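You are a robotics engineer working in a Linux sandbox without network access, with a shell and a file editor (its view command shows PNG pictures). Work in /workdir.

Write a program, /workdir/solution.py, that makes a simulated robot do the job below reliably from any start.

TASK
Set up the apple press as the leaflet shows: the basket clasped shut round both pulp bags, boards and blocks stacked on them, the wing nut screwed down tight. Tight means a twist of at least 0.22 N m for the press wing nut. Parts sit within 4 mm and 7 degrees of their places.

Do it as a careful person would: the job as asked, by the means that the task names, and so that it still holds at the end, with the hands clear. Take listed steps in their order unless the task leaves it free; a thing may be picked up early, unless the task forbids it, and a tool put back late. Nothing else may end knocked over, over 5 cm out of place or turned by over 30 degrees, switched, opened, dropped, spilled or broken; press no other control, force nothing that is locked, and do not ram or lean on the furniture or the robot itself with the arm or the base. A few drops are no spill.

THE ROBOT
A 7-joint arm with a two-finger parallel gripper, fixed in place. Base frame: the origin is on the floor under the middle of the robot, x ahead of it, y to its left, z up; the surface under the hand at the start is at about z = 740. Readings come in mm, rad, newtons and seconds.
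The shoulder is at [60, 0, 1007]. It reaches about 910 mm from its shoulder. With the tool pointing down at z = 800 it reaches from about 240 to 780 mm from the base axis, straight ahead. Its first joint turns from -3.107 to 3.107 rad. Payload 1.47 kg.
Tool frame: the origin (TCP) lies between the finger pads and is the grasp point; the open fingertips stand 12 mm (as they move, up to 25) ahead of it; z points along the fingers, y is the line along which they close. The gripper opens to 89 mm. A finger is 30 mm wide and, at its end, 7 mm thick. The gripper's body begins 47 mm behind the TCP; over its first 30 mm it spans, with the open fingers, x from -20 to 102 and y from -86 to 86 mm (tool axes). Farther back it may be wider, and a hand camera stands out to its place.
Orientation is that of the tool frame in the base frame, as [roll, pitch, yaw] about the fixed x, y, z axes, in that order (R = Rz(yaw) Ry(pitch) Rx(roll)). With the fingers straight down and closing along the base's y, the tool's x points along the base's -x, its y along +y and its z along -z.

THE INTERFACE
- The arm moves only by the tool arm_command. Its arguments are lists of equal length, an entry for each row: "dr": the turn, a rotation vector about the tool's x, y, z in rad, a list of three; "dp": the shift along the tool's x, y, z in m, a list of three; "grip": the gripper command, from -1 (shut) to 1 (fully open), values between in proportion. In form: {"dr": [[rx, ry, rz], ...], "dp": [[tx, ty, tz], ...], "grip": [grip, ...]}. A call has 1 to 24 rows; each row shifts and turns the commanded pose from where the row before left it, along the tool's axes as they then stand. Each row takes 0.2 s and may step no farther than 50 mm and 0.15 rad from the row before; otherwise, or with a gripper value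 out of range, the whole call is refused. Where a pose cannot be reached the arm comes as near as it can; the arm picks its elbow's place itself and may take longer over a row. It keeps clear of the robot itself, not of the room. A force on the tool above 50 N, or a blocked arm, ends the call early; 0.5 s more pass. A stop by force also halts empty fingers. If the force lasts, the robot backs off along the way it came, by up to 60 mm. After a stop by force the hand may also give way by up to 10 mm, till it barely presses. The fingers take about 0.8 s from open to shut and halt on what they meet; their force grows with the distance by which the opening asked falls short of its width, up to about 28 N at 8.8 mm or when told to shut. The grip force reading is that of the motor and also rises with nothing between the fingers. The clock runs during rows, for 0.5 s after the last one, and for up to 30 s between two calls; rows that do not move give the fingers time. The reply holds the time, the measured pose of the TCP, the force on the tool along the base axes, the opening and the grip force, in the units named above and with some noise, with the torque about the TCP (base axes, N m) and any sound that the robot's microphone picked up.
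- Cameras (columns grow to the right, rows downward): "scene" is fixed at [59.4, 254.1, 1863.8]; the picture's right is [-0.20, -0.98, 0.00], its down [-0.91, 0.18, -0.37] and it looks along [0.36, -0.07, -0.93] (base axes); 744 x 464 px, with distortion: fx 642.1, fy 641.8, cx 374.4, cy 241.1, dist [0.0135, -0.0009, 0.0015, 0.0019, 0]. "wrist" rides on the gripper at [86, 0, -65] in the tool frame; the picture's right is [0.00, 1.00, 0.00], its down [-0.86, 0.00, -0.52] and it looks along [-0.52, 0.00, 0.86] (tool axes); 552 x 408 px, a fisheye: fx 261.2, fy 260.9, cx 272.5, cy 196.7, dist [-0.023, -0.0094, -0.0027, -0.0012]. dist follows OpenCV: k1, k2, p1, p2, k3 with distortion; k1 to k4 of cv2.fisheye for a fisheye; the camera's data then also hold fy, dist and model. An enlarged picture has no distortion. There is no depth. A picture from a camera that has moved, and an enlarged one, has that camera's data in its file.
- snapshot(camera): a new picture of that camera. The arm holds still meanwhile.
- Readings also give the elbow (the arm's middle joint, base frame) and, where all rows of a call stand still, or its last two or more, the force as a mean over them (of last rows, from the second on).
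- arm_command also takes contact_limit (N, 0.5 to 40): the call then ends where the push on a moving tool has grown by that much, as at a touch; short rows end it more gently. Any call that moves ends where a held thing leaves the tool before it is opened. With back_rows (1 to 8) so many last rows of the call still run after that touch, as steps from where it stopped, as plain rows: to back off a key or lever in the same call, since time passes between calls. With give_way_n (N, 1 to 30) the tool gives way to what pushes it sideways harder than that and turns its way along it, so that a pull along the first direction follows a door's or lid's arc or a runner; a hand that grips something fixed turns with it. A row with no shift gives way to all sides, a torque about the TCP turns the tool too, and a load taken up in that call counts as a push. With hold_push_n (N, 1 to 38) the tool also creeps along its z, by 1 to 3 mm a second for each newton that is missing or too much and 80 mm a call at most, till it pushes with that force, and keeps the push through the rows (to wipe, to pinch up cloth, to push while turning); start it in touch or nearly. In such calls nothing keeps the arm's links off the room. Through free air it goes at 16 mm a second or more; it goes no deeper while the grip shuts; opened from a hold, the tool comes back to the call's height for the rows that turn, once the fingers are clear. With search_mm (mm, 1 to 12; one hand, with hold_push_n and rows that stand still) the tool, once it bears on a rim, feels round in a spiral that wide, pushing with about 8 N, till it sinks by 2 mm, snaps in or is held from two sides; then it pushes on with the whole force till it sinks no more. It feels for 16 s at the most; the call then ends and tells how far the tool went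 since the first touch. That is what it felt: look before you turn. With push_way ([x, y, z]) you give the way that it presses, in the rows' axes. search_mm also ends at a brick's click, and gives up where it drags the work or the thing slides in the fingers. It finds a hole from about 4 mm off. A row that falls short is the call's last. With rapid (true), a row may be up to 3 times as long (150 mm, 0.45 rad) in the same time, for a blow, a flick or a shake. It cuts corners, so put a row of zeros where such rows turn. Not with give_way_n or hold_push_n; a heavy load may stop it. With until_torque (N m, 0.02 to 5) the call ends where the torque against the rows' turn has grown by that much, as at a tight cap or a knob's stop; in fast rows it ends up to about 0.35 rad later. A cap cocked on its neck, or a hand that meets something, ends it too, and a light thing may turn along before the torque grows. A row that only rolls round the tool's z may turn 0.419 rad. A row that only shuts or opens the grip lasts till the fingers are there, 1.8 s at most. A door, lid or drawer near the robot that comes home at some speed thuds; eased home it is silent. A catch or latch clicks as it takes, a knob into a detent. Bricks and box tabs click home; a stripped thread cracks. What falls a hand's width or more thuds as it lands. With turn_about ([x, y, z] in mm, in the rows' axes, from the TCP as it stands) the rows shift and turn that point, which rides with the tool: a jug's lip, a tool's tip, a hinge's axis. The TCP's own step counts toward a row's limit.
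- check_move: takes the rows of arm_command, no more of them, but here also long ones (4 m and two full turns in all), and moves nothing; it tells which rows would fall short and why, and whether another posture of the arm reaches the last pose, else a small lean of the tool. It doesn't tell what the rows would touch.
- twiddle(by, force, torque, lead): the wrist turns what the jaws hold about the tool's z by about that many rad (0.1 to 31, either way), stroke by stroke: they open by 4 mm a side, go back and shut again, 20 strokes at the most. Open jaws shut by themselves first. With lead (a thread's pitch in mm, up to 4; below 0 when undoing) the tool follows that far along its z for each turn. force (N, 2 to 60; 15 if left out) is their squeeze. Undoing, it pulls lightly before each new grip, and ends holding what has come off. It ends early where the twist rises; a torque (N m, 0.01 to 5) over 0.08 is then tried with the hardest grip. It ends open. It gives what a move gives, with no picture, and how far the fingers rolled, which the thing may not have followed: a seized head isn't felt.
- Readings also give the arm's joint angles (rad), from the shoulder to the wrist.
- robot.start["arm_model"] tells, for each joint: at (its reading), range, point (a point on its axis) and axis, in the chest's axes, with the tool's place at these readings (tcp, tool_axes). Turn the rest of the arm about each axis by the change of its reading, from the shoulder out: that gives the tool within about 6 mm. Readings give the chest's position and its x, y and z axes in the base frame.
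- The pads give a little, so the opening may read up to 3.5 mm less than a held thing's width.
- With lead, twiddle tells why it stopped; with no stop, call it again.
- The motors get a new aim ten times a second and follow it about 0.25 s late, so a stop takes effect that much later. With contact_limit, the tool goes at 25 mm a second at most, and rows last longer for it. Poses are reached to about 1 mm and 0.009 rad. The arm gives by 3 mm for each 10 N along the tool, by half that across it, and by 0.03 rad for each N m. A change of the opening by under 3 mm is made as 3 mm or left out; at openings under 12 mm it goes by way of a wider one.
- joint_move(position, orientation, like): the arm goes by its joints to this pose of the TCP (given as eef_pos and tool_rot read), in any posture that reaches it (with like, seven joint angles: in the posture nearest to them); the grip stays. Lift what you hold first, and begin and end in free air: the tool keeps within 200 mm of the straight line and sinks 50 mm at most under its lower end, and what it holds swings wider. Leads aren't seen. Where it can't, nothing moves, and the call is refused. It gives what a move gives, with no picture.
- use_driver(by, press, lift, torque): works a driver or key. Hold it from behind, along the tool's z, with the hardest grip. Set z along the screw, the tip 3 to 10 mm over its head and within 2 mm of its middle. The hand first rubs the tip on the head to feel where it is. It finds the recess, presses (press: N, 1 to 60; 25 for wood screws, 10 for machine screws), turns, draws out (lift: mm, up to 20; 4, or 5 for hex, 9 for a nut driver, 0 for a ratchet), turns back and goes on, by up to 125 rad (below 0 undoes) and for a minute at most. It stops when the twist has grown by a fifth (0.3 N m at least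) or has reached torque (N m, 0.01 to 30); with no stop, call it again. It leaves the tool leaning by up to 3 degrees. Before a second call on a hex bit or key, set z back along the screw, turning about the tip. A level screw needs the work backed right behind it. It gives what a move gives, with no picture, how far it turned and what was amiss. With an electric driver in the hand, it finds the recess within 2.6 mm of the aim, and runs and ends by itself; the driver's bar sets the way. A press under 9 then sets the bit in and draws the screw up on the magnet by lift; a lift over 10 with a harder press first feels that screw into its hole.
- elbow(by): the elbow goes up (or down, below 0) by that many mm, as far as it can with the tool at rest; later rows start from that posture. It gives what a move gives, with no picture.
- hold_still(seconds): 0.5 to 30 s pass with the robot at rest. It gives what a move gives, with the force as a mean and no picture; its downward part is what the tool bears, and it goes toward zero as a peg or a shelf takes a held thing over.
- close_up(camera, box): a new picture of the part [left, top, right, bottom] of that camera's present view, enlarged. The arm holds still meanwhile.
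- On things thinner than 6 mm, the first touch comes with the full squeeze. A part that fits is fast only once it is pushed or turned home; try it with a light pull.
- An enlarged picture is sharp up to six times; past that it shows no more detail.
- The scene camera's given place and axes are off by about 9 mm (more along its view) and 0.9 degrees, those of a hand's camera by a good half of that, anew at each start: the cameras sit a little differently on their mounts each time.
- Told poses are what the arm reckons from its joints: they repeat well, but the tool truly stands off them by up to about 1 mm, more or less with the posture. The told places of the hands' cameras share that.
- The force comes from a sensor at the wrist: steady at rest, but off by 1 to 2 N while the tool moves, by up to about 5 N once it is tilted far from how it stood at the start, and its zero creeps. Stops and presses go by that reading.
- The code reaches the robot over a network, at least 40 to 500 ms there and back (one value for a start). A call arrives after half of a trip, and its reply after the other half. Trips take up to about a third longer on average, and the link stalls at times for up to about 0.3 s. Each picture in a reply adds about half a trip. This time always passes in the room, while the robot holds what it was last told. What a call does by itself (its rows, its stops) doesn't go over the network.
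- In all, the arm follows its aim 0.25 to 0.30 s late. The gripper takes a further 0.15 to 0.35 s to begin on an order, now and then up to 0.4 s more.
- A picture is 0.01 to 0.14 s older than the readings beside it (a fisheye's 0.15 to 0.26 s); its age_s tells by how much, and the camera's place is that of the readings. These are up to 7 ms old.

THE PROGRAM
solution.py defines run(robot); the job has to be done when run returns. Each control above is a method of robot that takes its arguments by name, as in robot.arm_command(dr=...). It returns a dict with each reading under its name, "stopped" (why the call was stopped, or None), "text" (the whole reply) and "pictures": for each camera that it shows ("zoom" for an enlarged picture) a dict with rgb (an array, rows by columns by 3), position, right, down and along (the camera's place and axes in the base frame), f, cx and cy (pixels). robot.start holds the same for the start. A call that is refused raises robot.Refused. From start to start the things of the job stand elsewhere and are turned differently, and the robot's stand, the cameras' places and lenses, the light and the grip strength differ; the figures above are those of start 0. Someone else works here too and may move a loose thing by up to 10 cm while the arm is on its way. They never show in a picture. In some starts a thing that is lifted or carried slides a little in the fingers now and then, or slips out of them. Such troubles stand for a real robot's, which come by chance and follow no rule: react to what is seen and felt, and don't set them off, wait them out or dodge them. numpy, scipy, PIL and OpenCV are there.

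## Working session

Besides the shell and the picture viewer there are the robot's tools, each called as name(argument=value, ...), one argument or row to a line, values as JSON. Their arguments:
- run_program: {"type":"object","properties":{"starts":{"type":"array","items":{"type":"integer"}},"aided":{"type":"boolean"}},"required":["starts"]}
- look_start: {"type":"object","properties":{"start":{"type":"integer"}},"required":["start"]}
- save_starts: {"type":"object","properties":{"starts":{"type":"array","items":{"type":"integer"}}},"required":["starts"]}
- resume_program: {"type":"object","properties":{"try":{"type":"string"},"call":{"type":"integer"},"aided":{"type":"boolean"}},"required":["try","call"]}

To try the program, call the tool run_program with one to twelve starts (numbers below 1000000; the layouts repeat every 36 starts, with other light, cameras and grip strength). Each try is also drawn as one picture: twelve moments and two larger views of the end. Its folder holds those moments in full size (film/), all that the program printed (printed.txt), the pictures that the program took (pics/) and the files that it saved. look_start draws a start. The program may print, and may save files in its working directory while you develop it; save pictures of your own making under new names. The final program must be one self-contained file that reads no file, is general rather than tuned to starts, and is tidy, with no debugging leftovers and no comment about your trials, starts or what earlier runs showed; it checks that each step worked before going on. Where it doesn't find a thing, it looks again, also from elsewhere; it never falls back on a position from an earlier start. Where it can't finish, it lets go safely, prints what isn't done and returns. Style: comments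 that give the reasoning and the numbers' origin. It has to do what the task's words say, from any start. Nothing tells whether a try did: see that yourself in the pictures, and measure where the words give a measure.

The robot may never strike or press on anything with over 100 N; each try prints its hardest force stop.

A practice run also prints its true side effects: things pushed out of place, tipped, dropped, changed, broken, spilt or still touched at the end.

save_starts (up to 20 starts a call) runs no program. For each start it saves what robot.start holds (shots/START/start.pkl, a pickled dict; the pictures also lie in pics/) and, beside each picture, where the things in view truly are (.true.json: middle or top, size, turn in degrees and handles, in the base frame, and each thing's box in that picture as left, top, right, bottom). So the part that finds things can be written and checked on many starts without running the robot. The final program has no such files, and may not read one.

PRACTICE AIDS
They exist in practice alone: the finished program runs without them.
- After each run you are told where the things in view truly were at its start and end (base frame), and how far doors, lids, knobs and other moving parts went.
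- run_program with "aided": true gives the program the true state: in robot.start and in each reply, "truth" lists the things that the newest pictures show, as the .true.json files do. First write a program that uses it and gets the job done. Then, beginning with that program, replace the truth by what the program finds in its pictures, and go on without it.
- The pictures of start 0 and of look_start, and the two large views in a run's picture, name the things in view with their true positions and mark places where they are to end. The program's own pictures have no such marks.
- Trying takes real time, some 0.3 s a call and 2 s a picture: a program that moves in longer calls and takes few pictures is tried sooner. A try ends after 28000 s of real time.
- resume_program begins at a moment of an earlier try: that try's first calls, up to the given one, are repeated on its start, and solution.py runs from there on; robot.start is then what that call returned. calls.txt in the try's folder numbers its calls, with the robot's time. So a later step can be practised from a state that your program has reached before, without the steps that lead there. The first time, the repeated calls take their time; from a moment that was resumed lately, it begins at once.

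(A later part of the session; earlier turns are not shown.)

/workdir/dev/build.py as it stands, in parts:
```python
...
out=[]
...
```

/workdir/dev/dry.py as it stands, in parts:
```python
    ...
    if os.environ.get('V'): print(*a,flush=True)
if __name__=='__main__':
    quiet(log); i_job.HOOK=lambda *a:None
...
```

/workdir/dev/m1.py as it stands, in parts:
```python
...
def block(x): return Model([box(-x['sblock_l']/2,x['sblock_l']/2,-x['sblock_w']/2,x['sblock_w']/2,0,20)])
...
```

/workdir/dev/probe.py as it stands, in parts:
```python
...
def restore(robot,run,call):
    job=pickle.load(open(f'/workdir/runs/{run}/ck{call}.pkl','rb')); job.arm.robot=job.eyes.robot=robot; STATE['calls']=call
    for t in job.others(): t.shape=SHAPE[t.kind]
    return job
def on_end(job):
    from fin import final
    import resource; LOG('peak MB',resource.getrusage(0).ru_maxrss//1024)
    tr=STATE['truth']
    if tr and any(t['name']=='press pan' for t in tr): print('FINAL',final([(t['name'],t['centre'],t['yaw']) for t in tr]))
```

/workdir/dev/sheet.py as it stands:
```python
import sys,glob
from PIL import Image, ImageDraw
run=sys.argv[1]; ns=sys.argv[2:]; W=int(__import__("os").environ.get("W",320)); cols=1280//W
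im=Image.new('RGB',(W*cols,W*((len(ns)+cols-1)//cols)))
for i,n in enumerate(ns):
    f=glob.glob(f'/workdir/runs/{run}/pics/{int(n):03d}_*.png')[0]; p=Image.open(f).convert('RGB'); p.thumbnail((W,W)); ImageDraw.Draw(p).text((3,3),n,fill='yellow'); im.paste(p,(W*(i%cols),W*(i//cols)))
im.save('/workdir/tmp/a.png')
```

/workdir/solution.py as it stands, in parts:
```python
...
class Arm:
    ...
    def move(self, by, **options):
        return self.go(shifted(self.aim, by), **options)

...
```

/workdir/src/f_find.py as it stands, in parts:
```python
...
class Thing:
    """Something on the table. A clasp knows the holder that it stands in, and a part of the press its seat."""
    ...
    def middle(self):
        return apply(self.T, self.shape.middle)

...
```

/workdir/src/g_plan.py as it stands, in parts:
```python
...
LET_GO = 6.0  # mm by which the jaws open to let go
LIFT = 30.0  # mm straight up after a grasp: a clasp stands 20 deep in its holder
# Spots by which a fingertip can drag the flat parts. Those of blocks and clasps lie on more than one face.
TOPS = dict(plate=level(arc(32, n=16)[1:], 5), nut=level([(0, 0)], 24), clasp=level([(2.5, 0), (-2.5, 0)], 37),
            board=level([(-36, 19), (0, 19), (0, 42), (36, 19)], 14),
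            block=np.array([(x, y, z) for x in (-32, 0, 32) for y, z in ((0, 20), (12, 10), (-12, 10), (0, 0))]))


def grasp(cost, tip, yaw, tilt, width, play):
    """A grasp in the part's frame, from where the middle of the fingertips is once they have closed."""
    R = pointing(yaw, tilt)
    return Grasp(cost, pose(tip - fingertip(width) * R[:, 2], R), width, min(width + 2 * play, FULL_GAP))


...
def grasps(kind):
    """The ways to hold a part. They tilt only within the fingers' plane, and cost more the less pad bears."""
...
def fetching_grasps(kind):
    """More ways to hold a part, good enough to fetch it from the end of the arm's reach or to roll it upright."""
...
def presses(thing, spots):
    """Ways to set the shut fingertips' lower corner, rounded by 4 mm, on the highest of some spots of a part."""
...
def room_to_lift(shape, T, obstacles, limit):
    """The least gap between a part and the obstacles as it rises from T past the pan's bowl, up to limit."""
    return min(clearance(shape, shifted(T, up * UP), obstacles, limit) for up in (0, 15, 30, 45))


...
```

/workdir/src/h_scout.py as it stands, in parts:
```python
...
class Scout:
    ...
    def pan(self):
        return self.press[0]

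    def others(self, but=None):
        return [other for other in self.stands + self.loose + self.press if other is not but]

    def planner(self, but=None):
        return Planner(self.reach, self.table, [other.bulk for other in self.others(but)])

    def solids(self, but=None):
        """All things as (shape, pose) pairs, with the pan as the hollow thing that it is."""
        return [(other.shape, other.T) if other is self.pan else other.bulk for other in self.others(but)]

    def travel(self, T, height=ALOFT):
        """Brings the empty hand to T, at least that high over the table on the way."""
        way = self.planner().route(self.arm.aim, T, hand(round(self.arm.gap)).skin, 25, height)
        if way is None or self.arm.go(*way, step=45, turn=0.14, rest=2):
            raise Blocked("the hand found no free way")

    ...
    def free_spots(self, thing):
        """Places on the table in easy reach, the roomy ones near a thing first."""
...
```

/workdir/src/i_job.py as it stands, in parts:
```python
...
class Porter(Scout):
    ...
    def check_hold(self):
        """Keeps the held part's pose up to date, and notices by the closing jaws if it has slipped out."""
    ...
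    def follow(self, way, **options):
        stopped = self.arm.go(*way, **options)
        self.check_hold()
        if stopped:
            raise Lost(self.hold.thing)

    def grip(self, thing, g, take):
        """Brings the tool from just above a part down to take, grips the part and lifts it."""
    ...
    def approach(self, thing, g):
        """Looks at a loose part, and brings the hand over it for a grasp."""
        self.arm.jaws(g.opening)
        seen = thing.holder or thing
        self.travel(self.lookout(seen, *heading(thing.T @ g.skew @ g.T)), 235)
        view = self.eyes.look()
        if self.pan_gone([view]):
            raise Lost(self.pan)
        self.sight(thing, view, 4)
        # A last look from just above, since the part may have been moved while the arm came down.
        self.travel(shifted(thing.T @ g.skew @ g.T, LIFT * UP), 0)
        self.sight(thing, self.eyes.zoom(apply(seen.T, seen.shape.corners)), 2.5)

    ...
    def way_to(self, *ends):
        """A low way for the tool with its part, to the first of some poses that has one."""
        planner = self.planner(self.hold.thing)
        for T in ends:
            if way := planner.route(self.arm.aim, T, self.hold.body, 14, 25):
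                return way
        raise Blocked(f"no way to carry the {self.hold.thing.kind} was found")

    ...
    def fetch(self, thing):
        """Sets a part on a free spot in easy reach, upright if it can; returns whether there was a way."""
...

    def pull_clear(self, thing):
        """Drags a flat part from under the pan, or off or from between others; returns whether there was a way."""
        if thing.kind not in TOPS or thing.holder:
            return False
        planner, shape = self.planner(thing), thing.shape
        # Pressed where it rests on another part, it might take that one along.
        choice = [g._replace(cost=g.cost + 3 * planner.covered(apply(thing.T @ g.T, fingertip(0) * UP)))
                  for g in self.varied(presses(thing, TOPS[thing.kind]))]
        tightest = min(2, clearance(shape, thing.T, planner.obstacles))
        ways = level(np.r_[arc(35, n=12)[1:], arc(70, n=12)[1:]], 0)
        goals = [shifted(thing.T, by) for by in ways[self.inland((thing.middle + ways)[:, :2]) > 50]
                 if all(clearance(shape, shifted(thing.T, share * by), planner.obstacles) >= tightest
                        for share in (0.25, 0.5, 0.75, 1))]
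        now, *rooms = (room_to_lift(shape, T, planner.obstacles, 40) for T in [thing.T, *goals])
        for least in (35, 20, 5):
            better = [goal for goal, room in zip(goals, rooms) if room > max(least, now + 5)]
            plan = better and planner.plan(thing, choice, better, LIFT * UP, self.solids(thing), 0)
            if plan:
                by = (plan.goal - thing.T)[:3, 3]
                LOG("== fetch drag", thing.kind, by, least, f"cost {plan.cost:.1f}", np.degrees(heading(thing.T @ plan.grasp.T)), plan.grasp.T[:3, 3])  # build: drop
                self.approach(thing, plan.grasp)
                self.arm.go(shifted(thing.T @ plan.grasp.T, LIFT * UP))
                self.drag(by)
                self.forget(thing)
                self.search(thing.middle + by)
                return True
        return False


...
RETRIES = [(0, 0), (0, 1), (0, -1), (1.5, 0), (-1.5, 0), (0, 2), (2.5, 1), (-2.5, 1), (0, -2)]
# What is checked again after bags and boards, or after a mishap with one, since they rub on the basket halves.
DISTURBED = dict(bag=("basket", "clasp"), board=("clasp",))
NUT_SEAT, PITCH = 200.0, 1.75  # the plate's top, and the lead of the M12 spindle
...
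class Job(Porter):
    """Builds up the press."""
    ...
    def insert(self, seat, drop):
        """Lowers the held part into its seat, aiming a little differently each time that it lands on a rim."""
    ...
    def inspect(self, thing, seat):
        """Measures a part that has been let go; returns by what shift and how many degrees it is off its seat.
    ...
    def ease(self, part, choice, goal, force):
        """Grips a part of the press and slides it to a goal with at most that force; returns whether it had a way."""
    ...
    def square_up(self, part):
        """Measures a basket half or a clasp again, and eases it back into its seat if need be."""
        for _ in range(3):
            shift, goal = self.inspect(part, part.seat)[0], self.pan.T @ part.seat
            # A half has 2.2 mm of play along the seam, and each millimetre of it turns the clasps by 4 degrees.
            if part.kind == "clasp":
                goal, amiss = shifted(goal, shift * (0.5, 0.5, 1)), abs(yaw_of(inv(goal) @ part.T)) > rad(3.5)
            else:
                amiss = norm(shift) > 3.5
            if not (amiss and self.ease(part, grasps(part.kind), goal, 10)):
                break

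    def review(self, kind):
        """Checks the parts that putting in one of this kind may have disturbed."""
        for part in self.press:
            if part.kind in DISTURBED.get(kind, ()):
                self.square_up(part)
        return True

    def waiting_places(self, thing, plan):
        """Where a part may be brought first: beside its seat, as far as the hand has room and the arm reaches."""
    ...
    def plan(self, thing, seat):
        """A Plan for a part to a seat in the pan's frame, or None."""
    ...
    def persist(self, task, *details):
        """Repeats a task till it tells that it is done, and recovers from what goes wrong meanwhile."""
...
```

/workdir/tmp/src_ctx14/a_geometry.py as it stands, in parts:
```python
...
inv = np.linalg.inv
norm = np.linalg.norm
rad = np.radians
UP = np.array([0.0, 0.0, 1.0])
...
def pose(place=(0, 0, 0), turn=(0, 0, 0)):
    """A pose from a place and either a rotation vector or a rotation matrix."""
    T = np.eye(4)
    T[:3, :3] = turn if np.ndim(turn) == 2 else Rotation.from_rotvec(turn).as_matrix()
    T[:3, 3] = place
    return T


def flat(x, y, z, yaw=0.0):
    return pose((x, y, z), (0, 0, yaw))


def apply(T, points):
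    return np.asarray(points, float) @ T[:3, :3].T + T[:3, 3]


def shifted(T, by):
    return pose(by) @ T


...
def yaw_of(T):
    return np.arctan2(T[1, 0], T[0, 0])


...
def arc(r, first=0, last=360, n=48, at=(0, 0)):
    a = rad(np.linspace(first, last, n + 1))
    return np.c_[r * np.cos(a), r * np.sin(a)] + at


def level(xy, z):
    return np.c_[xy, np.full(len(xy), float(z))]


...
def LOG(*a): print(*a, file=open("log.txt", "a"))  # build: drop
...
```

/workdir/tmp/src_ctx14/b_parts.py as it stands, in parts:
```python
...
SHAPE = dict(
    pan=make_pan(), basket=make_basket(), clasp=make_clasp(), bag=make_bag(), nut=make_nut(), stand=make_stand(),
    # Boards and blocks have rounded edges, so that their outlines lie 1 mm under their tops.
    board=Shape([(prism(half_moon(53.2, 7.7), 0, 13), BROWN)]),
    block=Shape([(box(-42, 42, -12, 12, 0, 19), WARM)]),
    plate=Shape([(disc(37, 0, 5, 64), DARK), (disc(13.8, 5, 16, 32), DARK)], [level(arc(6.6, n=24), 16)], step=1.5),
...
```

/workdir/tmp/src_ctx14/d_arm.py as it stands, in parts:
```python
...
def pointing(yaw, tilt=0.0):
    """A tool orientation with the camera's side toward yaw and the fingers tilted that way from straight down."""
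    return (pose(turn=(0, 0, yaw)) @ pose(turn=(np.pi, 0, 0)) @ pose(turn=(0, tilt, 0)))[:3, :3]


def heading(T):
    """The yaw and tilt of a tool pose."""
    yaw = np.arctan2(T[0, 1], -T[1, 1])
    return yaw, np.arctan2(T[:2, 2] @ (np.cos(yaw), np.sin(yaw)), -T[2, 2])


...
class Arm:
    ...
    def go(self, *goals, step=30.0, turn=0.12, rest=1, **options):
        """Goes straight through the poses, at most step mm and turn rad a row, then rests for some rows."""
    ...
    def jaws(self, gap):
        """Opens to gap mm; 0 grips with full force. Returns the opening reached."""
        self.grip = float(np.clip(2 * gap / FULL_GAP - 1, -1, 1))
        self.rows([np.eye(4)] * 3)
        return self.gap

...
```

View /workdir/tmp/a.png

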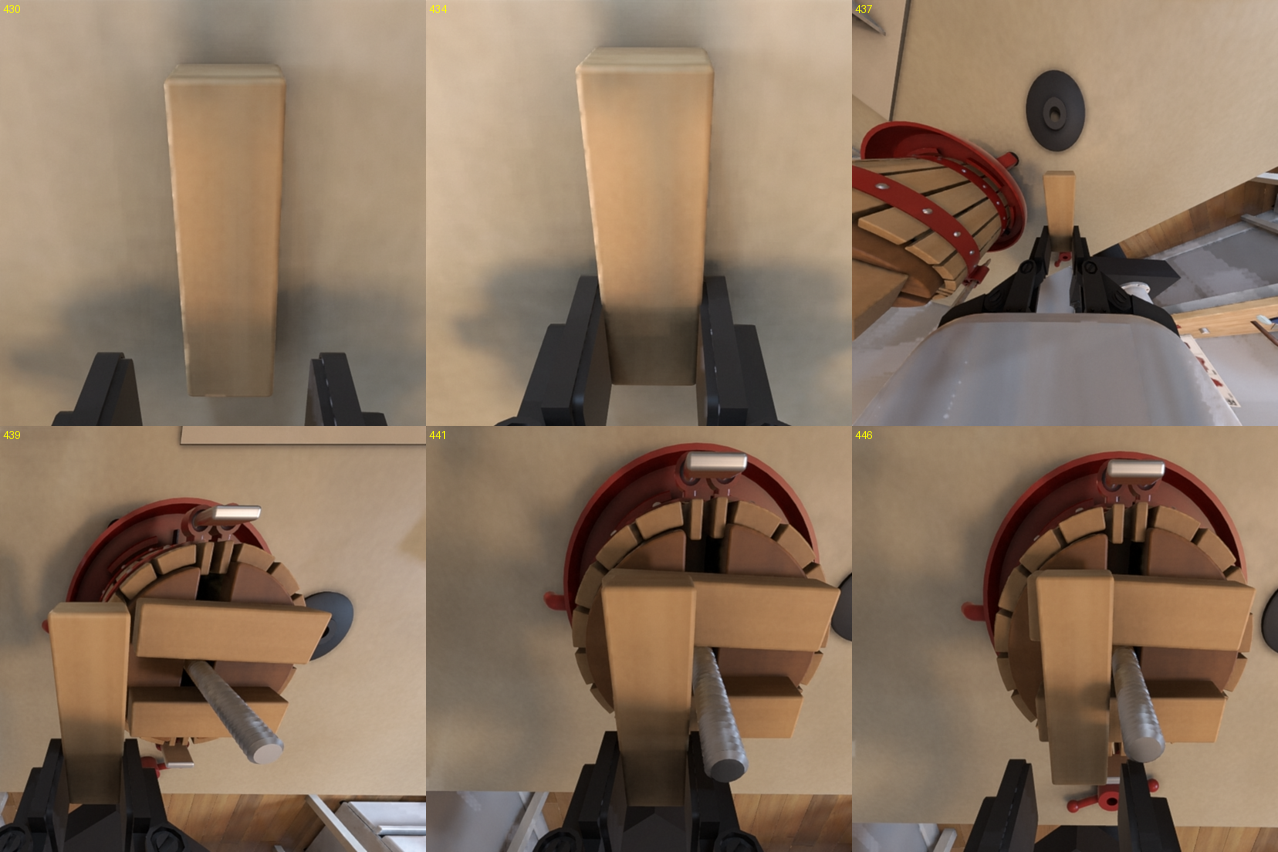

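```bash
cd /workdir && W=426 python dev/sheet.py 061_start185 379 406 421 412 414 448; cat > tmp/t178.py <<'EOF'
import sys,time; sys.path[:0]=['/workdir/src','/workdir/dev']
from i_job import *
import probe,glob,re,pickle
run='049_start112'; cks=sorted(int(re.findall(r'ck(\d+)',f)[0]) for f in glob.glob(f'/workdir/runs/{run}/ck*.pkl'))
job=probe.restore(None,run,cks[2]); print(cks[:4],[t.kind for t in job.press],[t.kind for t in job.loose],[t.kind for t in job.others()],job.table,job.reach.shoulder)
print([k for k in job.__dict__])
EOF
python tmp/t178.py; sed -n 1,52p src/h_scout.py; sed -n 236,251p src/h_scout.py; grep -n "def rolled" -A8 src/*.py; grep -n "rests" src/*.py | head
```

```text
[41, 65, 89, 114] ['pan', 'basket', 'basket'] ['board', 'block', 'block', 'block', 'board', 'block', 'bag', 'bag', 'holder', 'plate', 'nut', 'clasp', 'clasp'] ['stand', 'stand', 'board', 'block', 'block', 'block', 'board', 'block', 'bag', 'bag', 'holder', 'plate', 'nut', 'clasp', 'clasp', 'pan', 'basket', 'basket'] 739.8413601349979 [  60.1   -0.1 1006.9]
['arm', 'eyes', 'reach', 'table', 'home', 'ground', 'field', 'stands', 'loose', 'press', 'rests', 'hold', 'source', 'mishaps', 'steps', 'faults']
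from g_plan import *  # build: drop


# ---------------------------------------------------------------- knowing where things are

ALOFT = 280.0  # a height over the table that clears the spindle (215 mm) and the stands (264 mm)
FARTHEST = 620.0  # for the pan from the first joint's axis: at 637 mm the arm is too short to lift a bag over it


def rolled(kind, T, turn):
    """The pose of a part that has rolled over from T, by a turn in its own frame, and rests as low as before."""
    shape = SHAPE[kind]
    U = T @ nudged(np.eye(4), shape.middle, np.zeros(3), turn)
    return shifted(U, (apply(T, shape.corners)[:, 2].min() - apply(U, shape.corners)[:, 2].min()) * UP)


class Unfinished(Exception):
    """The job cannot go on."""


class Blocked(Unfinished):
    """The arm has no way to where it should go; with another grasp it may have."""


class Lost(Exception):
    """A thing is not where it was thought to be."""

    def __init__(self, thing):
        super().__init__(f"the {thing.kind} was not where it was thought to be")
        self.thing = thing


class Scout:
    """Keeps track of the stands, the loose parts, and the press with the parts that already sit in it."""

    def __init__(self, robot):
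        self.arm = Arm(robot)
        self.eyes, self.reach = Eyes(robot, self.arm), self.arm.reach
        self.table, self.home, self.ground, self.field = TABLE, None, None, None
        self.stands, self.loose, self.press = [], [], []
        # How each kind of part may rest on the table; a clasp cannot stand without its holder.
        self.rests = {kind: [np.eye(4)] for kind in COUNTS}
        self.rests["clasp"] = [rolled("clasp", np.eye(4), (0, np.pi / 2, 0))]

    @property
    def pan(self):
        return self.press[0]

    def others(self, but=None):
        return [other for other in self.stands + self.loose + self.press if other is not but]

    def planner(self, but=None):
        for rider in self.loose:
            if rider.holder is seen:
                rider.T = seen.T @ inv(before) @ rider.T
        # Colours shift in the hand's own shade, most of all that of steel, so well matching edges are proof enough.
        # A piled part lies askew, and matches less well.
        unseen = (fit.support < (0.25 if seen.kind == "clasp" else 0.45) and
                  contrast(seen, [view], self.others(seen)) + 0.7 * fit.support < (0.5 if self.piled(seen) else 0.85))
        if unseen or lean_of(inv(before) @ seen.T) > 1:
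            raise Lost(seen)

    def inland(self, spots):
        """How far spots on the table are from its edge."""
        low, _, top = self.ground
        depth = cv2.distanceTransform(np.pad(top, 1).astype(np.uint8), cv2.DIST_L2, 5) * CELL
        return depth[tuple(((spots - low) / CELL + 1).astype(int).clip(0, np.array(depth.shape) - 1).T)]

src/h_scout.py:10:def rolled(kind, T, turn):
src/h_scout.py-11-    """The pose of a part that has rolled over from T, by a turn in its own frame, and rests as low as before."""
src/h_scout.py-12-    shape = SHAPE[kind]
src/h_scout.py-13-    U = T @ nudged(np.eye(4), shape.middle, np.zeros(3), turn)
src/h_scout.py-14-    return shifted(U, (apply(T, shape.corners)[:, 2].min() - apply(U, shape.corners)[:, 2].min()) * UP)
src/h_scout.py-15-
src/h_scout.py-16-
src/h_scout.py-17-class Unfinished(Exception):
src/h_scout.py-18-    """The job cannot go on."""
src/d_arm.py:118:        """Goes straight through the poses, at most step mm and turn rad a row, then rests for some rows."""
src/e_eyes.py:50:    """Fits a thing that rests on a level support, within about slide mm and twist degrees: (pose, Fit)."""
src/f_find.py:171:    for kind, count, rests in wanted:
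src/f_find.py:172:        for T in [T for rest in rests for T in chart.candidates(kind, rest, 12 + 8 * COUNTS.get(kind, 1))]:
src/h_scout.py:11:    """The pose of a part that has rolled over from T, by a turn in its own frame, and rests as low as before."""
src/h_scout.py:42:        self.rests = {kind: [np.eye(4)] for kind in COUNTS}
src/h_scout.py:43:        self.rests["clasp"] = [rolled("clasp", np.eye(4), (0, np.pi / 2, 0))]
src/h_scout.py:188:        wanted = [(kind, COUNTS[kind] - known[kind], self.rests[kind]) for kind in kinds if COUNTS[kind] > known[kind]]
src/h_scout.py:232:        starts = [before] + [rolled("block", before, (np.pi / 2, 0, 0))] * (len(self.rests[seen.kind]) > 1)
src/i_job.py:84:                self.rests["block"] = [np.eye(4), rolled("block", np.eye(4), (np.pi / 2, 0, 0))]
```

View /workdir/tmp/a.png

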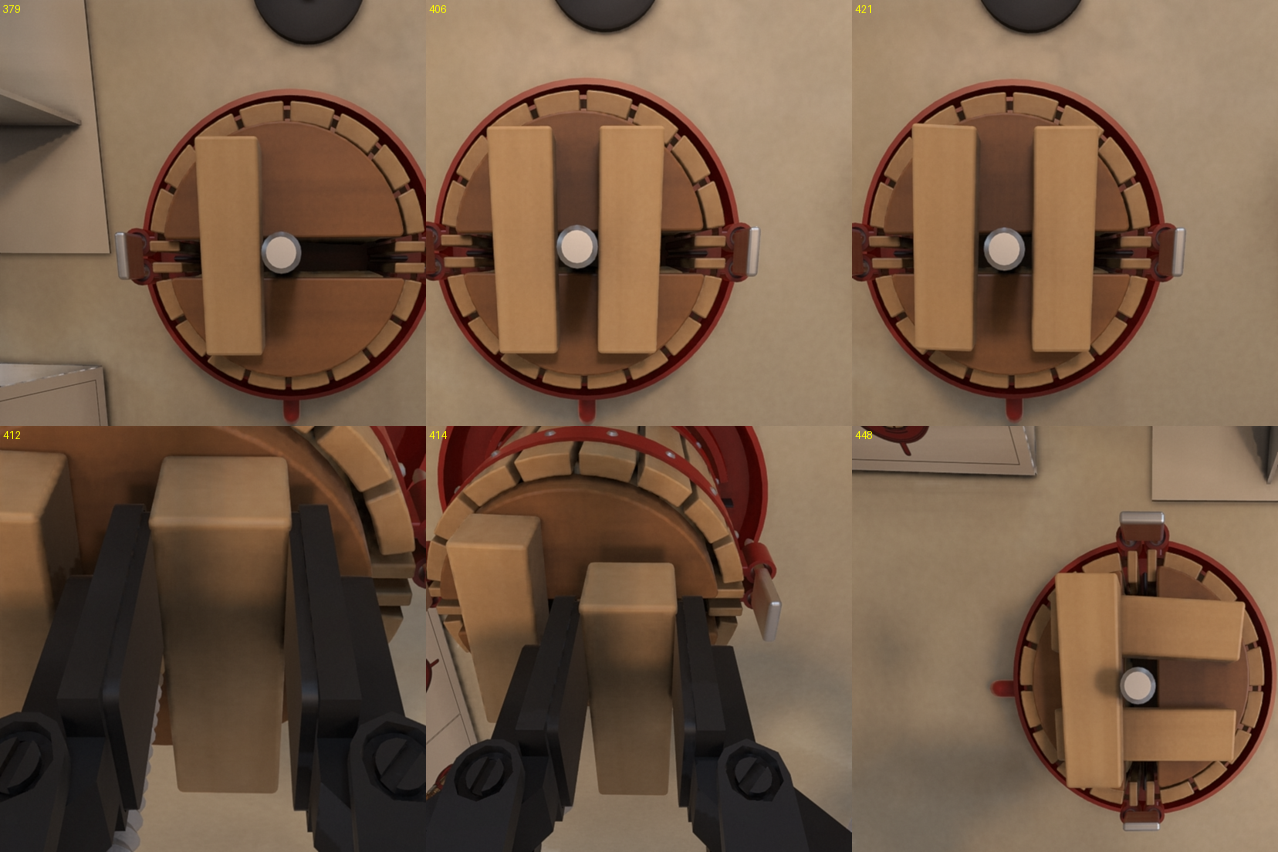

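```bash
cd /workdir && cat > tmp/t178.py <<'EOF'
import sys,time; sys.path[:0]=['/workdir/src','/workdir/dev']
import i_job
from i_job import *
import probe,glob,re,pickle
job=probe.restore(None,'049_start112',89)
D=flat(560,100,job.table,rad(-90))@inv(flat(*job.pan.T[:3,3],yaw_of(job.pan.T)))
for t in job.press+job.stands: t.T=D@t.T
pos=dict(board=[(361,294,-105),(319,483,126)],bag=[(598,494,171),(438,600,-91)],block=[(482,-98,-12),(605,-221,-135),(366,-3,133),(409,-265,69)],plate=[(370,177,76)],nut=[(367,-114,46)],holder=[(553,-341,-87)])
job.loose=[Thing(k,flat(x,y,job.table,rad(a))@pose(-SHAPE[k].middle*(1,1,0))) for k,l in pos.items() for x,y,a in l]
def put(x,y,a):
    R=job.rests['clasp'][0]; T=flat(0,0,job.table,rad(a))@R; m=apply(T,SHAPE['clasp'].middle); c=Thing('clasp',shifted(T,(x-m[0],y-m[1],0))); job.loose=[t for t in job.loose if t.kind!='clasp']+[c]; return c
class Stop(Exception): pass
def stop(*a): raise Stop
job.approach=stop; i_job.LOG=lambda *a: print('   ',*a) if '==' in a[0] else None
if __name__=='__main__':
  for a in (91,-89):
    c=put(430,91,a); print(a,'head',apply(c.T,(0,0,37)),'tip',c.T[:3,3], 'room',room_to_lift(c.shape,c.T,job.planner(c).obstacles,40),room_to_lift(c.shape,c.T,[job.pan.bulk],40))
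    print(' plan',job.plan(c,job.steps[1][1][0]) is not None)
    for f in (job.pull_clear,job.fetch):
        try: print(' ',f.__name__,f(c))
        except Stop: print(' ',f.__name__,'ok')
    pl=job.planner(c); ways = level(np.r_[arc(35, n=12)[1:], arc(70, n=12)[1:]], 0)
    print(' rooms',[int(room_to_lift(c.shape,shifted(c.T,w),pl.obstacles,80)) for w in ways])
    ok=[g for g in presses(c,TOPS['clasp']) if pl.plan(c,[g],[c.T],LIFT*UP,job.solids(c),0)]; print(' presses',[np.degrees(heading(c.T@g.T)).round() for g in ok])
    ok=[g for g in fetching_grasps('clasp') if pl.plan(c,[g],[c.T],LIFT*UP,job.solids(c),0)]; print(' grasps',[np.degrees(heading(c.T@g.T)).round() for g in ok])
EOF
time python tmp/t178.py; grep -n "bulk" src/[a-f]_*.py | head; grep -n "def grasp(" -B3 -A16 src/g_plan.py
```

```text
91 head [429.8 103.4 741.6] tip [430.4  66.5 741.6] room -1.8926353783578094 -1.8926353783578094
 plan False
  pull_clear False
  fetch False
 rooms [-6, -6, 0, 2, 9, 24, 28, 15, 10, 6, -6, -6, -8, 0, 0, -1, -1, 23, 8, 5, -2, 4, -9, -9]
 presses []
 grasps []
-89 head [430.2  78.6 741.6] tip [429.6 115.5 741.6] room -0.4871777991079398 -0.4871777991079398
 plan False
  pull_clear False
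  fetch False
 rooms [-6, -4, -2, 2, 10, 24, 28, 17, 10, 6, -4, -6, -9, -1, 0, -1, -1, 23, 4, 4, -1, 8, -9, -9]
 presses []
 grasps []
src/f_find.py:23:    def bulk(self):
src/f_find.py:71:            clear &= view.silhouette(part.bulk[0].solids, inv(view.T) @ part.T) == 0
src/f_find.py:125:        inside = view.silhouette(thing.bulk[0].solids, inv(view.T) @ thing.T)
src/f_find.py:133:                covered = view.silhouette(other.bulk[0].solids, inv(view.T) @ other.T) > 0
src/f_find.py:147:    thing.T, fit = settle(views, thing.shape, thing.T, [other.bulk for other in known], **play)
15-            block=np.array([(x, y, z) for x in (-32, 0, 32) for y, z in ((0, 20), (12, 10), (-12, 10), (0, 0))]))
16-
17-
18:def grasp(cost, tip, yaw, tilt, width, play):
19-    """A grasp in the part's frame, from where the middle of the fingertips is once they have closed."""
20-    R = pointing(yaw, tilt)
21-    return Grasp(cost, pose(tip - fingertip(width) * R[:, 2], R), width, min(width + 2 * play, FULL_GAP))
22-
23-
24-def corner_grasp(cost, corner, yaw, tilt, width, play):
25-    """A slanting grasp from where the middle of the pads' leading corner is, which is rounded by 4 mm."""
26-    return grasp(cost, corner + pointing(yaw, tilt) @ (-11 * np.sign(tilt), 0, 4), yaw, tilt, width, play)
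27-
28-
29-def pad_below(x, z, tilt, top):
30-    """The x of a 1 mm grid of pad points that lie under top, for a fingertip at x, z tilted toward +x."""
31-    across, up = np.meshgrid(np.arange(-14.5, 15), np.arange(1.5, 38))
32-    low = z + across * np.sin(tilt) + up * np.cos(tilt) < top
33-    return (x + across * np.cos(tilt) - up * np.sin(tilt))[low]
34-
real	0m39.948s
user	0m39.852s
sys	0m0.131s
```

```bash
cd /workdir && cat > tmp/ed15.py <<'EOF'
import re
p='/workdir/src/i_job.py'; s=open(p).read()
def rep(a,b):
    global s
    assert s.count(a)==1,(a,s.count(a)); s=s.replace(a,b)
rep('''# What is checked again after bags and boards, or after a mishap with one, since they rub on the basket halves.
DISTURBED = dict(bag=("basket", "clasp"), board=("clasp",))''','''# What is checked again after a step, or after a mishap in it: bags and boards rub on the basket halves, and a
# finger passes within a few millimetres of the next block.
DISTURBED = dict(bag=("basket", "clasp"), board=("clasp",), block=("block",))''')
rep('''        """Measures a basket half or a clasp again, and eases it back into its seat if need be."""
        for _ in range(3):
            shift, goal = self.inspect(part, part.seat)[0], self.pan.T @ part.seat
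''','''        """Measures a basket half, a clasp or a block again, and eases it back into its seat if need be."""
        choice = grasps(part.kind)
        for _ in range(3):
            (shift, turn), goal = self.inspect(part, part.seat), self.pan.T @ part.seat
''')
rep('''            else:
                amiss = norm(shift) > 3.5
            if not (amiss and self.ease(part, grasps(part.kind), goal, 10)):''','''            elif part.kind == "block":
                amiss = norm(shift[:2]) > 2.7 or turn > 4.5
                choice = [g._replace(opening=g.width + LET_GO) for g in choice]
            else:
                amiss = norm(shift) > 3.5
            if not (amiss and self.ease(part, choice, goal, 10)):''')
rep('''        for part in self.press:
            if part.kind in DISTURBED.get(kind, ()):
                self.square_up(part)
''','''        for part in self.press:
            # Of the blocks, 20 mm high, only the top layer can be reached.
            buried = part.kind == "block" and part.middle[2] < self.press[-1].middle[2] - 10
            if part.kind in DISTURBED.get(kind, ()) and not buried:
                self.square_up(part)
''')
rep('''                self.arm.jaws(g.opening)
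                self.travel(shifted(take, LIFT * UP), 0)
                self.grip(thing, g, take)''','''                # Beside a block's neighbour there is only room to open as far as for letting go.
                self.arm.jaws(g.width + LET_GO if thing.kind == "block" else g.opening)
                self.travel(shifted(take, LIFT * UP), 0)
                self.grip(thing, g, take)''')
open(p,'w').write(s)
EOF
cp -r src tmp/src_v3 && python tmp/ed15.py && grep -n "clasp" src/b_*.py src/a_*.py src/c_*.py | head -12; grep -n "spout" -i src/[a-f]_*.py | head; cat dev/piletest.py
cat > tmp/t178b.py <<'EOF'
from t178 import *
c=put(430,91,-89); pl=job.planner(c)
import g_plan
for spot in [(2.5,y,z) for y in (-6,6) for z in (32,41)]+[(-2.5,y,z) for y in (-6,6) for z in (32,41)]:
    w=apply(c.T,spot)
    if w[2]<c.middle[2]: continue
    found=[grasp(0, w + 4 * UP + pointing(yaw, tilt) @ (11 * np.sign(tilt), 0, 4), yaw, tilt, 0, 0) for yaw in rad(np.arange(0,360,15)) for tilt in rad([24,-24,32,-32,40,-40,48,-48,56])]
    found=[g._replace(T=inv(c.T)@g.T) for g in found]
    ok=[g for g in found if pl.plan(c,[g],[c.T],LIFT*UP,job.solids(c),0)]
    print(spot,w.round(),[tuple(np.degrees(heading(c.T@g.T)).round().astype(int).tolist()) for g in ok],flush=True)
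EOF
cd tmp && time python t178b.py
```

```text
src/b_parts.py:9:HEIGHT = dict(pan=57.0, basket=94.0, clasp=50.0, bag=88.0, board=14.0, block=20.0, plate=16.0, nut=24.0)
src/b_parts.py:47:def make_clasp():
src/b_parts.py:84:    pan=make_pan(), basket=make_basket(), clasp=make_clasp(), bag=make_bag(), nut=make_nut(), stand=make_stand(),
src/b_parts.py:91:# What things block. For the pan it is the bowl, the spout, which may be on either side, and the spindle;
import sys,traceback; sys.path[:0]=['/workdir/src','/workdir/dev']
import i_job, probe, numpy as np
from i_job import *
def run(robot):
    try:
        r=open('/workdir/dev/resume.txt').read().split()
        job=probe.restore(probe.Spy(robot),r[0],int(r[1])); todo=[x.split(':') for x in r[2:]]
        carry=Job.carry
        def dropping(s,goals):
            t=s.hold.thing
            if todo and todo[0][0]==t.kind and not getattr(s,'dropped',0):
                _,bed,dx,dy=todo.pop(0); s.dropped=1
                b=min((o for o in s.loose if o.kind==bed and o is not t),key=lambda o:abs(norm(o.middle[:2]-(60,0))-450))
                at=np.r_[b.middle[:2]+(float(dx),float(dy)),s.table+(24 if bed in('holder','nut') else HEIGHT[bed])+14+t.shape.middle[2]]
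                T=shifted(s.arm.aim,at-t.middle); s.follow(s.way_to(T),step=25); s.arm.jaws(s.arm.gap+12); s.arm.move(25*UP); s.arm.jaws(0)
                print('dropped',t.kind,'on',bed,at,flush=True); s.check_hold()
            carry(s,goals)
        Job.carry=dropping
        for kind,seats in job.steps:
            while seats and (todo or getattr(job,'dropped',0)):
                n=len(seats); job.persist(lambda: job.fill(kind,seats) or len(seats)<n); job.dropped=0; print('seated',kind,job.faults,flush=True)
    except Exception as e: print(traceback.format_exc())
(-2.5, -6, 32) [424.  83. 744.] []
(-2.5, -6, 41) [424.  74. 744.] [(0, 32), (0, 40), (90, 24), (90, 32), (105, 24), (105, 32), (180, -24), (180, -32), (180, -40), (-75, -24), (-75, -32)]
(-2.5, 6, 32) [436.  84. 744.] []
(-2.5, 6, 41) [436.  75. 744.] []
real	0m25.642s
user	0m25.595s
sys	0m0.140s
```

```bash
cd /workdir && sed -n 47,56p src/b_parts.py && python - <<'EOF'
p='/workdir/src/g_plan.py'; s=open(p).read()
a='''TOPS = dict(plate=level(arc(32, n=16)[1:], 5), nut=level([(0, 0)], 24), clasp=level([(2.5, 0), (-2.5, 0)], 37),
            board=level([(-36, 19), (0, 19), (0, 42), (36, 19)], 14),
'''
b='''TOPS = dict(plate=level(arc(32, n=16)[1:], 5), nut=level([(0, 0)], 24),
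            board=level([(-36, 19), (0, 19), (0, 42), (36, 19)], 14),
            clasp=np.array([(x, y, z) for x in (-2.5, 2.5) for y, z in ((0, 37), (6, 42), (-6, 42))]),
'''
assert a in s; open(p,'w').write(s.replace(a,b))
EOF
cat > tmp/t178c.py <<'EOF'
from t178 import *
import sys
class Moved(Exception): pass
last={}
def log(*a):
    if 'drag' in a[0]: last['by']=a[2]
    if '==' in a[0]: print('   ',*a)
i_job.LOG=log
for x,y,a in eval(sys.argv[1]):
    c=put(x,y,a); t0=time.time(); out=[]
    for _ in range(4):
        if any(job.plan(c,s) for s in job.steps[1][1]): out.append('plan'); break
        try: job.pull_clear(c)
        except Stop: out.append('drag'); c.T=shifted(c.T,last['by']); continue
        try: job.fetch(c); out.append('FAIL')
        except Stop: out.append('fetch')
        break
    print((x,y,a),out,round(time.time()-t0),flush=True)
EOF
cd tmp; nproc; (python t178c.py "[(430,91,-89)]" & python t178c.py "[(430,91,91)]" & python t178c.py "[(440,100,0)]" & python t178c.py "[(540,-10,20)]" & wait)
```

```text
def make_clasp():
    """Two prongs under a head that is 5 mm thick, though its rounded edges show as if it were 3."""
    prongs = mirrored(np.r_[disc(2.2, 1.6, 25, 12, (0, 7)), disc(1, -0.4, 0, 12, (0, 7))], 1)
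    return Shape([(steel, PLAIN) for steel in [box(-1.5, 1.5, -10, 10, 25, 49.5), *prongs]], step=1.0)


def make_bag():
    """A half cylinder rounded by 6 mm at its corners and 4 mm at its ends, so that only its outline shows."""
    rings = []
    for bend in rad([0, 30, 60, 90]):
2
    == fetch drag clasp [-35.   0.   0.] 20 cost 4.5 [180. -40.] [-29.2 -10.7  41.9]
(430, 91, -89) ['drag', 'FAIL'] 46
(440, 100, 0) ['FAIL'] 58
(430, 91, 91) ['FAIL'] 58
    == fetch drag clasp [-17.5 -30.3   0. ] 20 cost 9.8 [150.  48.] [-28.3 -12.   47. ]
    == fetch drag clasp [70. -0.  0.] 35 cost 0.6 [30. 32.] [-29.6  -0.3  35.6]
(540, -10, 20) ['drag', 'drag', 'FAIL'] 65
```

```bash
cd /workdir && ls runs/049_start112/ck* | sed 's/.*ck//' | sort -n | tr '\n' ' '; grep -n "checkpoint\|^==" runs/049_start112/*.txt | cut -c1-110 | sed -n 1,60p | tail -42
```

```text
41.pkl 65.pkl 89.pkl 114.pkl 138.pkl 218.pkl 273.pkl 313.pkl 344.pkl 367.pkl 407.pkl 430.pkl 453.pkl 477.pkl runs/049_start112/log.txt:47:checkpoint 41
runs/049_start112/log.txt:48:== basket cost 0.3 drop 0 [-85.1  22. ] [86.5 22. ] [-4.1 58.  97.1]
runs/049_start112/log.txt:83:checkpoint 65
runs/049_start112/log.txt:84:== basket cost 0.3 drop 0 [-72.5  22. ] [-93.6  22. ] [-4.1 58.  97.1]
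runs/049_start112/log.txt:119:checkpoint 89
runs/049_start112/log.txt:120:== clasp cost 0.0 drop 0 [-84.9   0. ] [86.4 -0. ] [-0.  -0.  65.1]
runs/049_start112/log.txt:155:checkpoint 114
runs/049_start112/log.txt:156:== clasp cost 0.0 drop 0 [-84.5   8. ] [86.6  8. ] [ 3.5 -0.  64.8]
runs/049_start112/log.txt:190:checkpoint 138
runs/049_start112/log.txt:191:== bag cost 2.5 drop 23 [82.3  8. ] [86.4  8. ] [-28.3  29.4  97.4]
runs/049_start112/log.txt:290:checkpoint 218
runs/049_start112/log.txt:294:== bag cost 2.5 drop 24 [56.8  8. ] [86.4  8. ] [28.3 29.4 97.4]
runs/049_start112/log.txt:364:checkpoint 273
runs/049_start112/log.txt:365:== board cost 0.9 drop 3 [91.9  8. ] [-93.3   8. ] [-28.3  30.   29.3]
runs/049_start112/log.txt:421:checkpoint 313
runs/049_start112/log.txt:422:== board cost 0.9 drop 4 [94.7  8. ] [-93.   8.] [28.3 30.  29.3]
runs/049_start112/log.txt:466:checkpoint 344
runs/049_start112/log.txt:467:== block cost 1.1 drop 0 [-82.3   0. ] [-3.6  0. ] [-26.   0.  33.]
runs/049_start112/log.txt:501:checkpoint 367
runs/049_start112/log.txt:502:== block cost 1.3 drop 2 [-48.1  -0. ] [-3.5 -0. ] [-26.  -0.  33.]
runs/049_start112/log.txt:560:checkpoint 407
runs/049_start112/log.txt:561:== block cost 1.1 drop 0 [-9.2  0. ] [86.5  0. ] [-26.   0.  33.]
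runs/049_start112/log.txt:595:checkpoint 430
runs/049_start112/log.txt:596:== block cost 1.2 drop 2 [23.4 -0. ] [86.5  0. ] [-26.   0.  33.]
runs/049_start112/log.txt:630:checkpoint 453
runs/049_start112/log.txt:631:== plate cost 0.0 drop 0 [ 1. -0.] [86.5  0. ] [ 0.   0.  31.4]
runs/049_start112/log.txt:666:checkpoint 477
runs/049_start112/log.txt:667:== nut cost 0.0 drop 0 [-52.7   0. ] [127.  -0.] [-0.  -0.  31.7]
```

```bash
cd /workdir && cat > tmp/ed16.py <<'EOF'
p='/workdir/src/i_job.py'; s=open(p).read()
def rep(a,b):
    global s
    assert s.count(a)==1,(a,s.count(a)); s=s.replace(a,b)
rep('''    def pull_clear(self, thing):
''','''    def handy(self, thing, places):
        """Those of some poses at which the hand would have room to take a part from straight above."""
        choice = [g for g in fetching_grasps(thing.kind) if (thing.T @ g.skew @ g.T)[2, 2] < -0.995]
        planner, choice = self.planner(thing), sorted(choice, key=lambda g: g.cost)[:12]
        return [T for T in places if planner.plan(Thing(thing.kind, T), choice, [T], LIFT * UP, self.solids(thing), 0)]

    def pull_clear(self, thing):
''')
rep('''        for least in (35, 20, 5):
            better = [goal for goal, room in zip(goals, rooms) if room > max(least, now + 5)]
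            plan''','''        wishes = [[goal for goal, room in zip(goals, rooms) if room > max(least, now + 5)] for least in (35, 20, 5)]
        if thing.kind == "clasp" and not self.handy(thing, [thing.T]):
            # It is so flat that the gripper's body, 172 mm wide, comes down beside the basket.
            wishes.insert(0, self.handy(thing, [goal for goal, room in zip(goals, rooms) if room > 5]))
        for better in wishes:
            plan''')
rep('''LOG("== fetch drag", thing.kind, by, least, f"cost''','''LOG("== fetch drag", thing.kind, by, f"cost''')
open(p,'w').write(s)
EOF
python tmp/ed16.py && cat > tmp/t178d.py <<'EOF'
from t178 import *
for st in job.stands: print('stand',st.middle)
c=put(395,91,-89)
for x,y,a in [(395,91,-89),(380,91,-89),(360,91,-89),(592,-40,20),(450,-10,20)]:
    c=put(x,y,a); t0=time.time(); h=job.handy(c,[c.T]); print((x,y,a),'handy',bool(h),round(time.time()-t0,1),end=' ')
    print('spots',job.free_spots(c)[:24:6].tolist(),flush=True)
    if h:
        try: print(job.fetch(c))
        except Stop: print('fetch ok')
EOF
cd tmp; (python t178d.py & python t178c.py "[(430,91,-89)]" & wait)
```

```text
stand [ 345.1 -227.8  871.6]
stand [313.6 352.8 871.6]
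(395, 91, -89) handy False 0.7 spots [[400.0, 50.0], [525.0, 275.0], [475.0, 250.0], [500.0, 350.0]]
(380, 91, -89) handy True 0.2 spots [[400.0, 50.0], [525.0, 275.0], [475.0, 250.0], [500.0, 350.0]]
    == fetch clasp [525. 275.] cost 4.8 [0. 0. 0.] [91. -0.]
fetch ok
(360, 91, -89) handy True 0.1 spots [[400.0, 50.0], [525.0, 275.0], [525.0, 250.0], [500.0, 350.0]]
    == fetch clasp [525. 275.] cost 6.8 [0. 0. 0.] [91. -0.]
fetch ok
(592, -40, 20) handy False 0.1 spots [[600.0, -75.0], [550.0, -50.0], [550.0, -175.0], [625.0, -50.0]]
(450, -10, 20) handy False 0.1 spots [[600.0, -75.0], [475.0, 0.0], [525.0, -50.0], [525.0, -175.0]]
    == fetch drag clasp [-70.   0.   0.] cost 4.5 [180. -40.] [-29.2 -10.7  41.9]
    == fetch clasp [525. 275.] cost 6.8 [0. 0. 0.] [91. -0.]
(430, 91, -89) ['drag', 'fetch'] 18
```

```bash
cd /workdir && sed -i 's/^for t in job.press+job.stands: t.T=D@t.T/D=min((D,flat(560,100,0,np.pi)@pose((-560,-100,0))@D),key=lambda E:lean_of(E)+norm(turn_of(E)))\nfor t in job.press+job.stands: t.T=D@t.T/' tmp/t178.py && cd tmp && (python t178c.py "[(430,91,-89),(430,91,91),(440,130,0)]" & python t178c.py "[(540,-10,20),(470,20,130),(480,190,200)]" & wait)
```

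```text
    == fetch drag clasp [ 60.6 -35.    0. ] cost 7.5 [30. 48.] [-28.3  -7.3  34.3]
    == fetch clasp [600. -75.] cost 6.8 [0. 0. 0.] [20. -0.]
(540, -10, 20) ['drag', 'fetch'] 11
    == fetch drag clasp [-30.3 -17.5   0. ] cost 1.7 [90. 24.] [-29.6  -6.   40.2]
(430, 91, -89) ['drag', 'plan'] 14
    == fetch drag clasp [-35.   0.   0.] cost 0.7 [90. 24.] [-29.6   4.9  43.4]
    == fetch clasp [450.   0.] cost 4.8 [0. 0. 0.] [-50.  30.]
(470, 20, 130) ['drag', 'fetch'] 11
(480, 190, 200) ['plan'] 1
(430, 91, 91) ['FAIL'] 41
(440, 130, 0) ['FAIL'] 29
```

```bash
cd /workdir && cat > dev/t15.py <<'EOF'
import sys,traceback; sys.path[:0]=['/workdir/src','/workdir/dev']
import i_job, probe, numpy as np
from i_job import *
def run(robot):
    try:
        early=robot.start['time']<600
        job=probe.restore(probe.Spy(robot),'049_start112',114 if early else 367)
        if early:
            carry=Job.carry
            def dropping(s,goals):
                t=s.hold.thing
                if not getattr(s,'dropped',0):
                    s.dropped=1; at=np.r_[s.pan.T[:2,3]+(-132,-22),s.table+62]
                    T=shifted(s.arm.aim,at-t.middle); s.follow(s.way_to(T,shifted(T,40*UP),shifted(T,80*UP)),step=25); s.arm.jaws(s.arm.gap+12); s.arm.move(25*UP); s.arm.jaws(0)
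                    print('dropped',at,flush=True); s.check_hold()
                carry(s,goals)
            Job.carry=dropping
            kind,seats=job.steps[1]; job.persist(job.fill,kind,seats); print('seated',job.faults)
        else:
            centre=Job.centre; once=[1]
            def faked(s,t,seat):
                shift,turn=centre(s,t,seat); print('centre',shift.round(1),round(turn,1),flush=True)
                return (shift,5) if once and once.pop() else (shift,turn)
            Job.centre=faked
            ease=Job.ease
            def told(s,*a):
                r=ease(s,*a); print('ease',r,flush=True); return r
            Job.ease=told
            for n in (4,5):
                kind,seats=job.steps[n]; job.persist(job.fill,kind,seats); probe.on_end(job)
                b=job.press[-2]; out=(b.middle-job.pan.middle)*(1,1,0); out/=norm(out)
                job.inspect(b,b.seat); job.ease(b,[g._replace(opening=30) for g in grasps('block')],shifted(b.T,(4.5 if n==4 else -2.5)*out+2.5*b.T[:3,0])@flat(0,0,0,rad(3)),10)
                job.inspect(b,b.seat); print('pushed'); probe.on_end(job)
                job.persist(job.review,kind); print('reviewed'); probe.on_end(job)
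    except Exception as e: print(traceback.format_exc())
EOF
cp dev/t15.py solution.py; sed -n '114p;367p' runs/049_start112/calls.txt; grep -n "^11[3-5] \|^36[6-8] " runs/049_start112/calls.txt
```

```text
114 322.0 s close_up
367 959.9 s close_up
113:113 321.8 s arm_command
114:114 322.0 s close_up
115:115 325.6 s arm_command
366:366 959.7 s arm_command
367:367 959.9 s close_up
368:368 969.4 s arm_command
```

resume_program(
  try="049_start112",
  call=367,
  aided=true,
)

```text
start 112: the program ran to its end; ended at 1378 s after 160 calls; force stops 0; side effects: none; picture: runs/062_start112/film.png
truly, at the start (base frame, mm): press pan middle [537.0, 7.0, 847.0], turned -94.0 degrees; basket half middle [448.0, 201.0, 787.0], turned -85.0 degrees; steel clasp middle [538.0, -308.0, 769.0], turned -85.0 degrees; apple pulp bag middle [507.0, 426.0, 784.0], turned 81.0 degrees; half-moon board middle [287.0, 148.0, 747.0], turned 91.0 degrees; basket half middle [555.0, 258.0, 787.0], turned -73.0 degrees; steel clasp middle [543.0, -358.0, 769.0], turned -85.0 degrees; apple pulp bag middle [396.0, 439.0, 784.0], turned -123.0 degrees; half-moon board middle [367.0, 300.0, 747.0], turned -85.0 degrees; press block middle [508.0, -184.0, 750.0], turned 132.0 degrees; press block middle [351.0, -104.0, 750.0], turned -9.0 degrees; press block middle [401.0, -199.0, 750.0], turned 23.0 degrees; press block middle [619.0, -161.0, 750.0], turned -82.0 degrees; thrust plate middle [337.0, -3.0, 748.0], turned 84.0 degrees; press wing nut middle [443.0, -390.0, 752.0], turned 128.0 degrees
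truly, at the end (base frame, mm): press pan middle [537.0, 7.0, 847.0], turned -94.0 degrees; basket half middle [514.0, 9.0, 829.0], turned 87.0 degrees; steel clasp middle [550.0, 79.0, 863.0], turned 86.0 degrees; apple pulp bag middle [517.0, 11.0, 826.0], turned 88.0 degrees; half-moon board middle [577.0, 4.0, 877.0], turned -94.0 degrees; basket half middle [578.0, 5.0, 829.0], turned -93.0 degrees; steel clasp middle [543.0, -65.0, 863.0], turned 86.0 degrees; apple pulp bag middle [577.0, 7.0, 826.0], turned -95.0 degrees; half-moon board middle [515.0, 9.0, 877.0], turned 87.0 degrees; press block middle [545.0, -14.0, 894.0], turned 177.0 degrees; press block middle [526.0, 10.0, 914.0], turned 87.0 degrees; press block middle [568.0, 6.0, 914.0], turned 88.0 degrees; press block middle [549.0, 28.0, 894.0], turned -3.0 degrees; thrust plate middle [337.0, -3.0, 748.0], turned 84.0 degrees; press wing nut middle [443.0, -390.0, 752.0], turned 128.0 degrees; leaflet middle [771.0, -260.0, 873.0], turned 90.0 degrees
centre [-1.6  1.   0.4] 0.7
centre [-0.4  0.5  0.4] 1.5
FINAL half(0,1,0,1d) clasp(1,1,0,0d) bag(3,-1,0,2d) board(0,1,0,0d) half(-1,1,0,1d) clasp(-1,2,0,0d) bag(-3,2,0,-1d) board(0,1,0,1d) block(-1,0,0,1d) block(103,-187,-144,-5d)!! block(194,-130,-144,27d)!! block(1,-1,0,1d) plate(24,-208,-184,0d)!! nut(403,-75,-200,0d)!!
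ease True
pushed
FINAL half(0,1,0,1d) clasp(1,1,0,0d) bag(3,-1,0,2d) board(0,1,0,0d) half(-1,1,0,1d) clasp(-1,2,0,0d) bag(-3,2,0,-1d) board(0,1,0,1d) block(-1,0,0,1d) block(103,-187,-144,-5d)!! block(194,-130,-144,27d)!! block(6,-3,0,4d)!! plate(24,-208,-184,0d)!! nut(403,-75,-200,0d)!!
ease True
ease True
ease True
reviewed
FINAL half(0,1,0,1d) clasp(1,1,0,0d) bag(3,-1,0,2d) board(0,1,0,0d) half(-1,1,0,1d) clasp(-1,2,0,0d) bag(-3,1,0,-1d) board(0,1,0,1d) block(-1,0,0,1d) block(103,-187,-144,-5d)!! block(194,-130,-144,27d)!! block(1,-2,0,0d) plate(24,-208,-184,0d)!! nut(403,-75,-200,0d)!!
centre [ 1.4  0.2 -0. ] 1.1
centre [0.  0.2 0.1] 1.4
FINAL half(0,1,0,1d) clasp(1,1,0,0d) bag(3,-1,0,2d) board(0,1,0,0d) half(-1,1,0,1d) clasp(-1,2,0,0d) bag(-3,1,0,-1d) board(0,1,0,1d) block(-1,0,0,1d) block(1,-1,0,0d) block(-1,0,0,0d) block(1,-2,0,0d) plate(24,-208,-184,0d)!! nut(403,-75,-200,0d)!!
ease True
pushed
FINAL half(0,1,0,1d) clasp(1,1,0,0d) bag(3,-1,0,2d) board(0,1,0,0d) half(-1,1,0,1d) clasp(-1,2,0,0d) bag(-3,1,0,-1d) board(1,1,0,1d) block(-1,0,0,1d) block(3,-3,0,3d)!! block(-1,1,0,1d) block(1,-2,0,0d) plate(24,-208,-184,0d)!! nut(403,-75,-200,0d)!!
ease True
reviewed
FINAL half(0,1,0,1d) clasp(1,1,0,0d) bag(3,-1,0,2d) board(0,1,0,0d) half(-1,1,0,1d) clasp(-1,2,0,0d) bag(-3,1,0,-1d) board(0,1,0,1d) block(-1,0,0,1d) block(2,-1,0,1d) block(-1,1,0,2d) block(1,-2,0,1d) plate(24,-208,-184,0d)!! nut(403,-75,-200,0d)!!
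```

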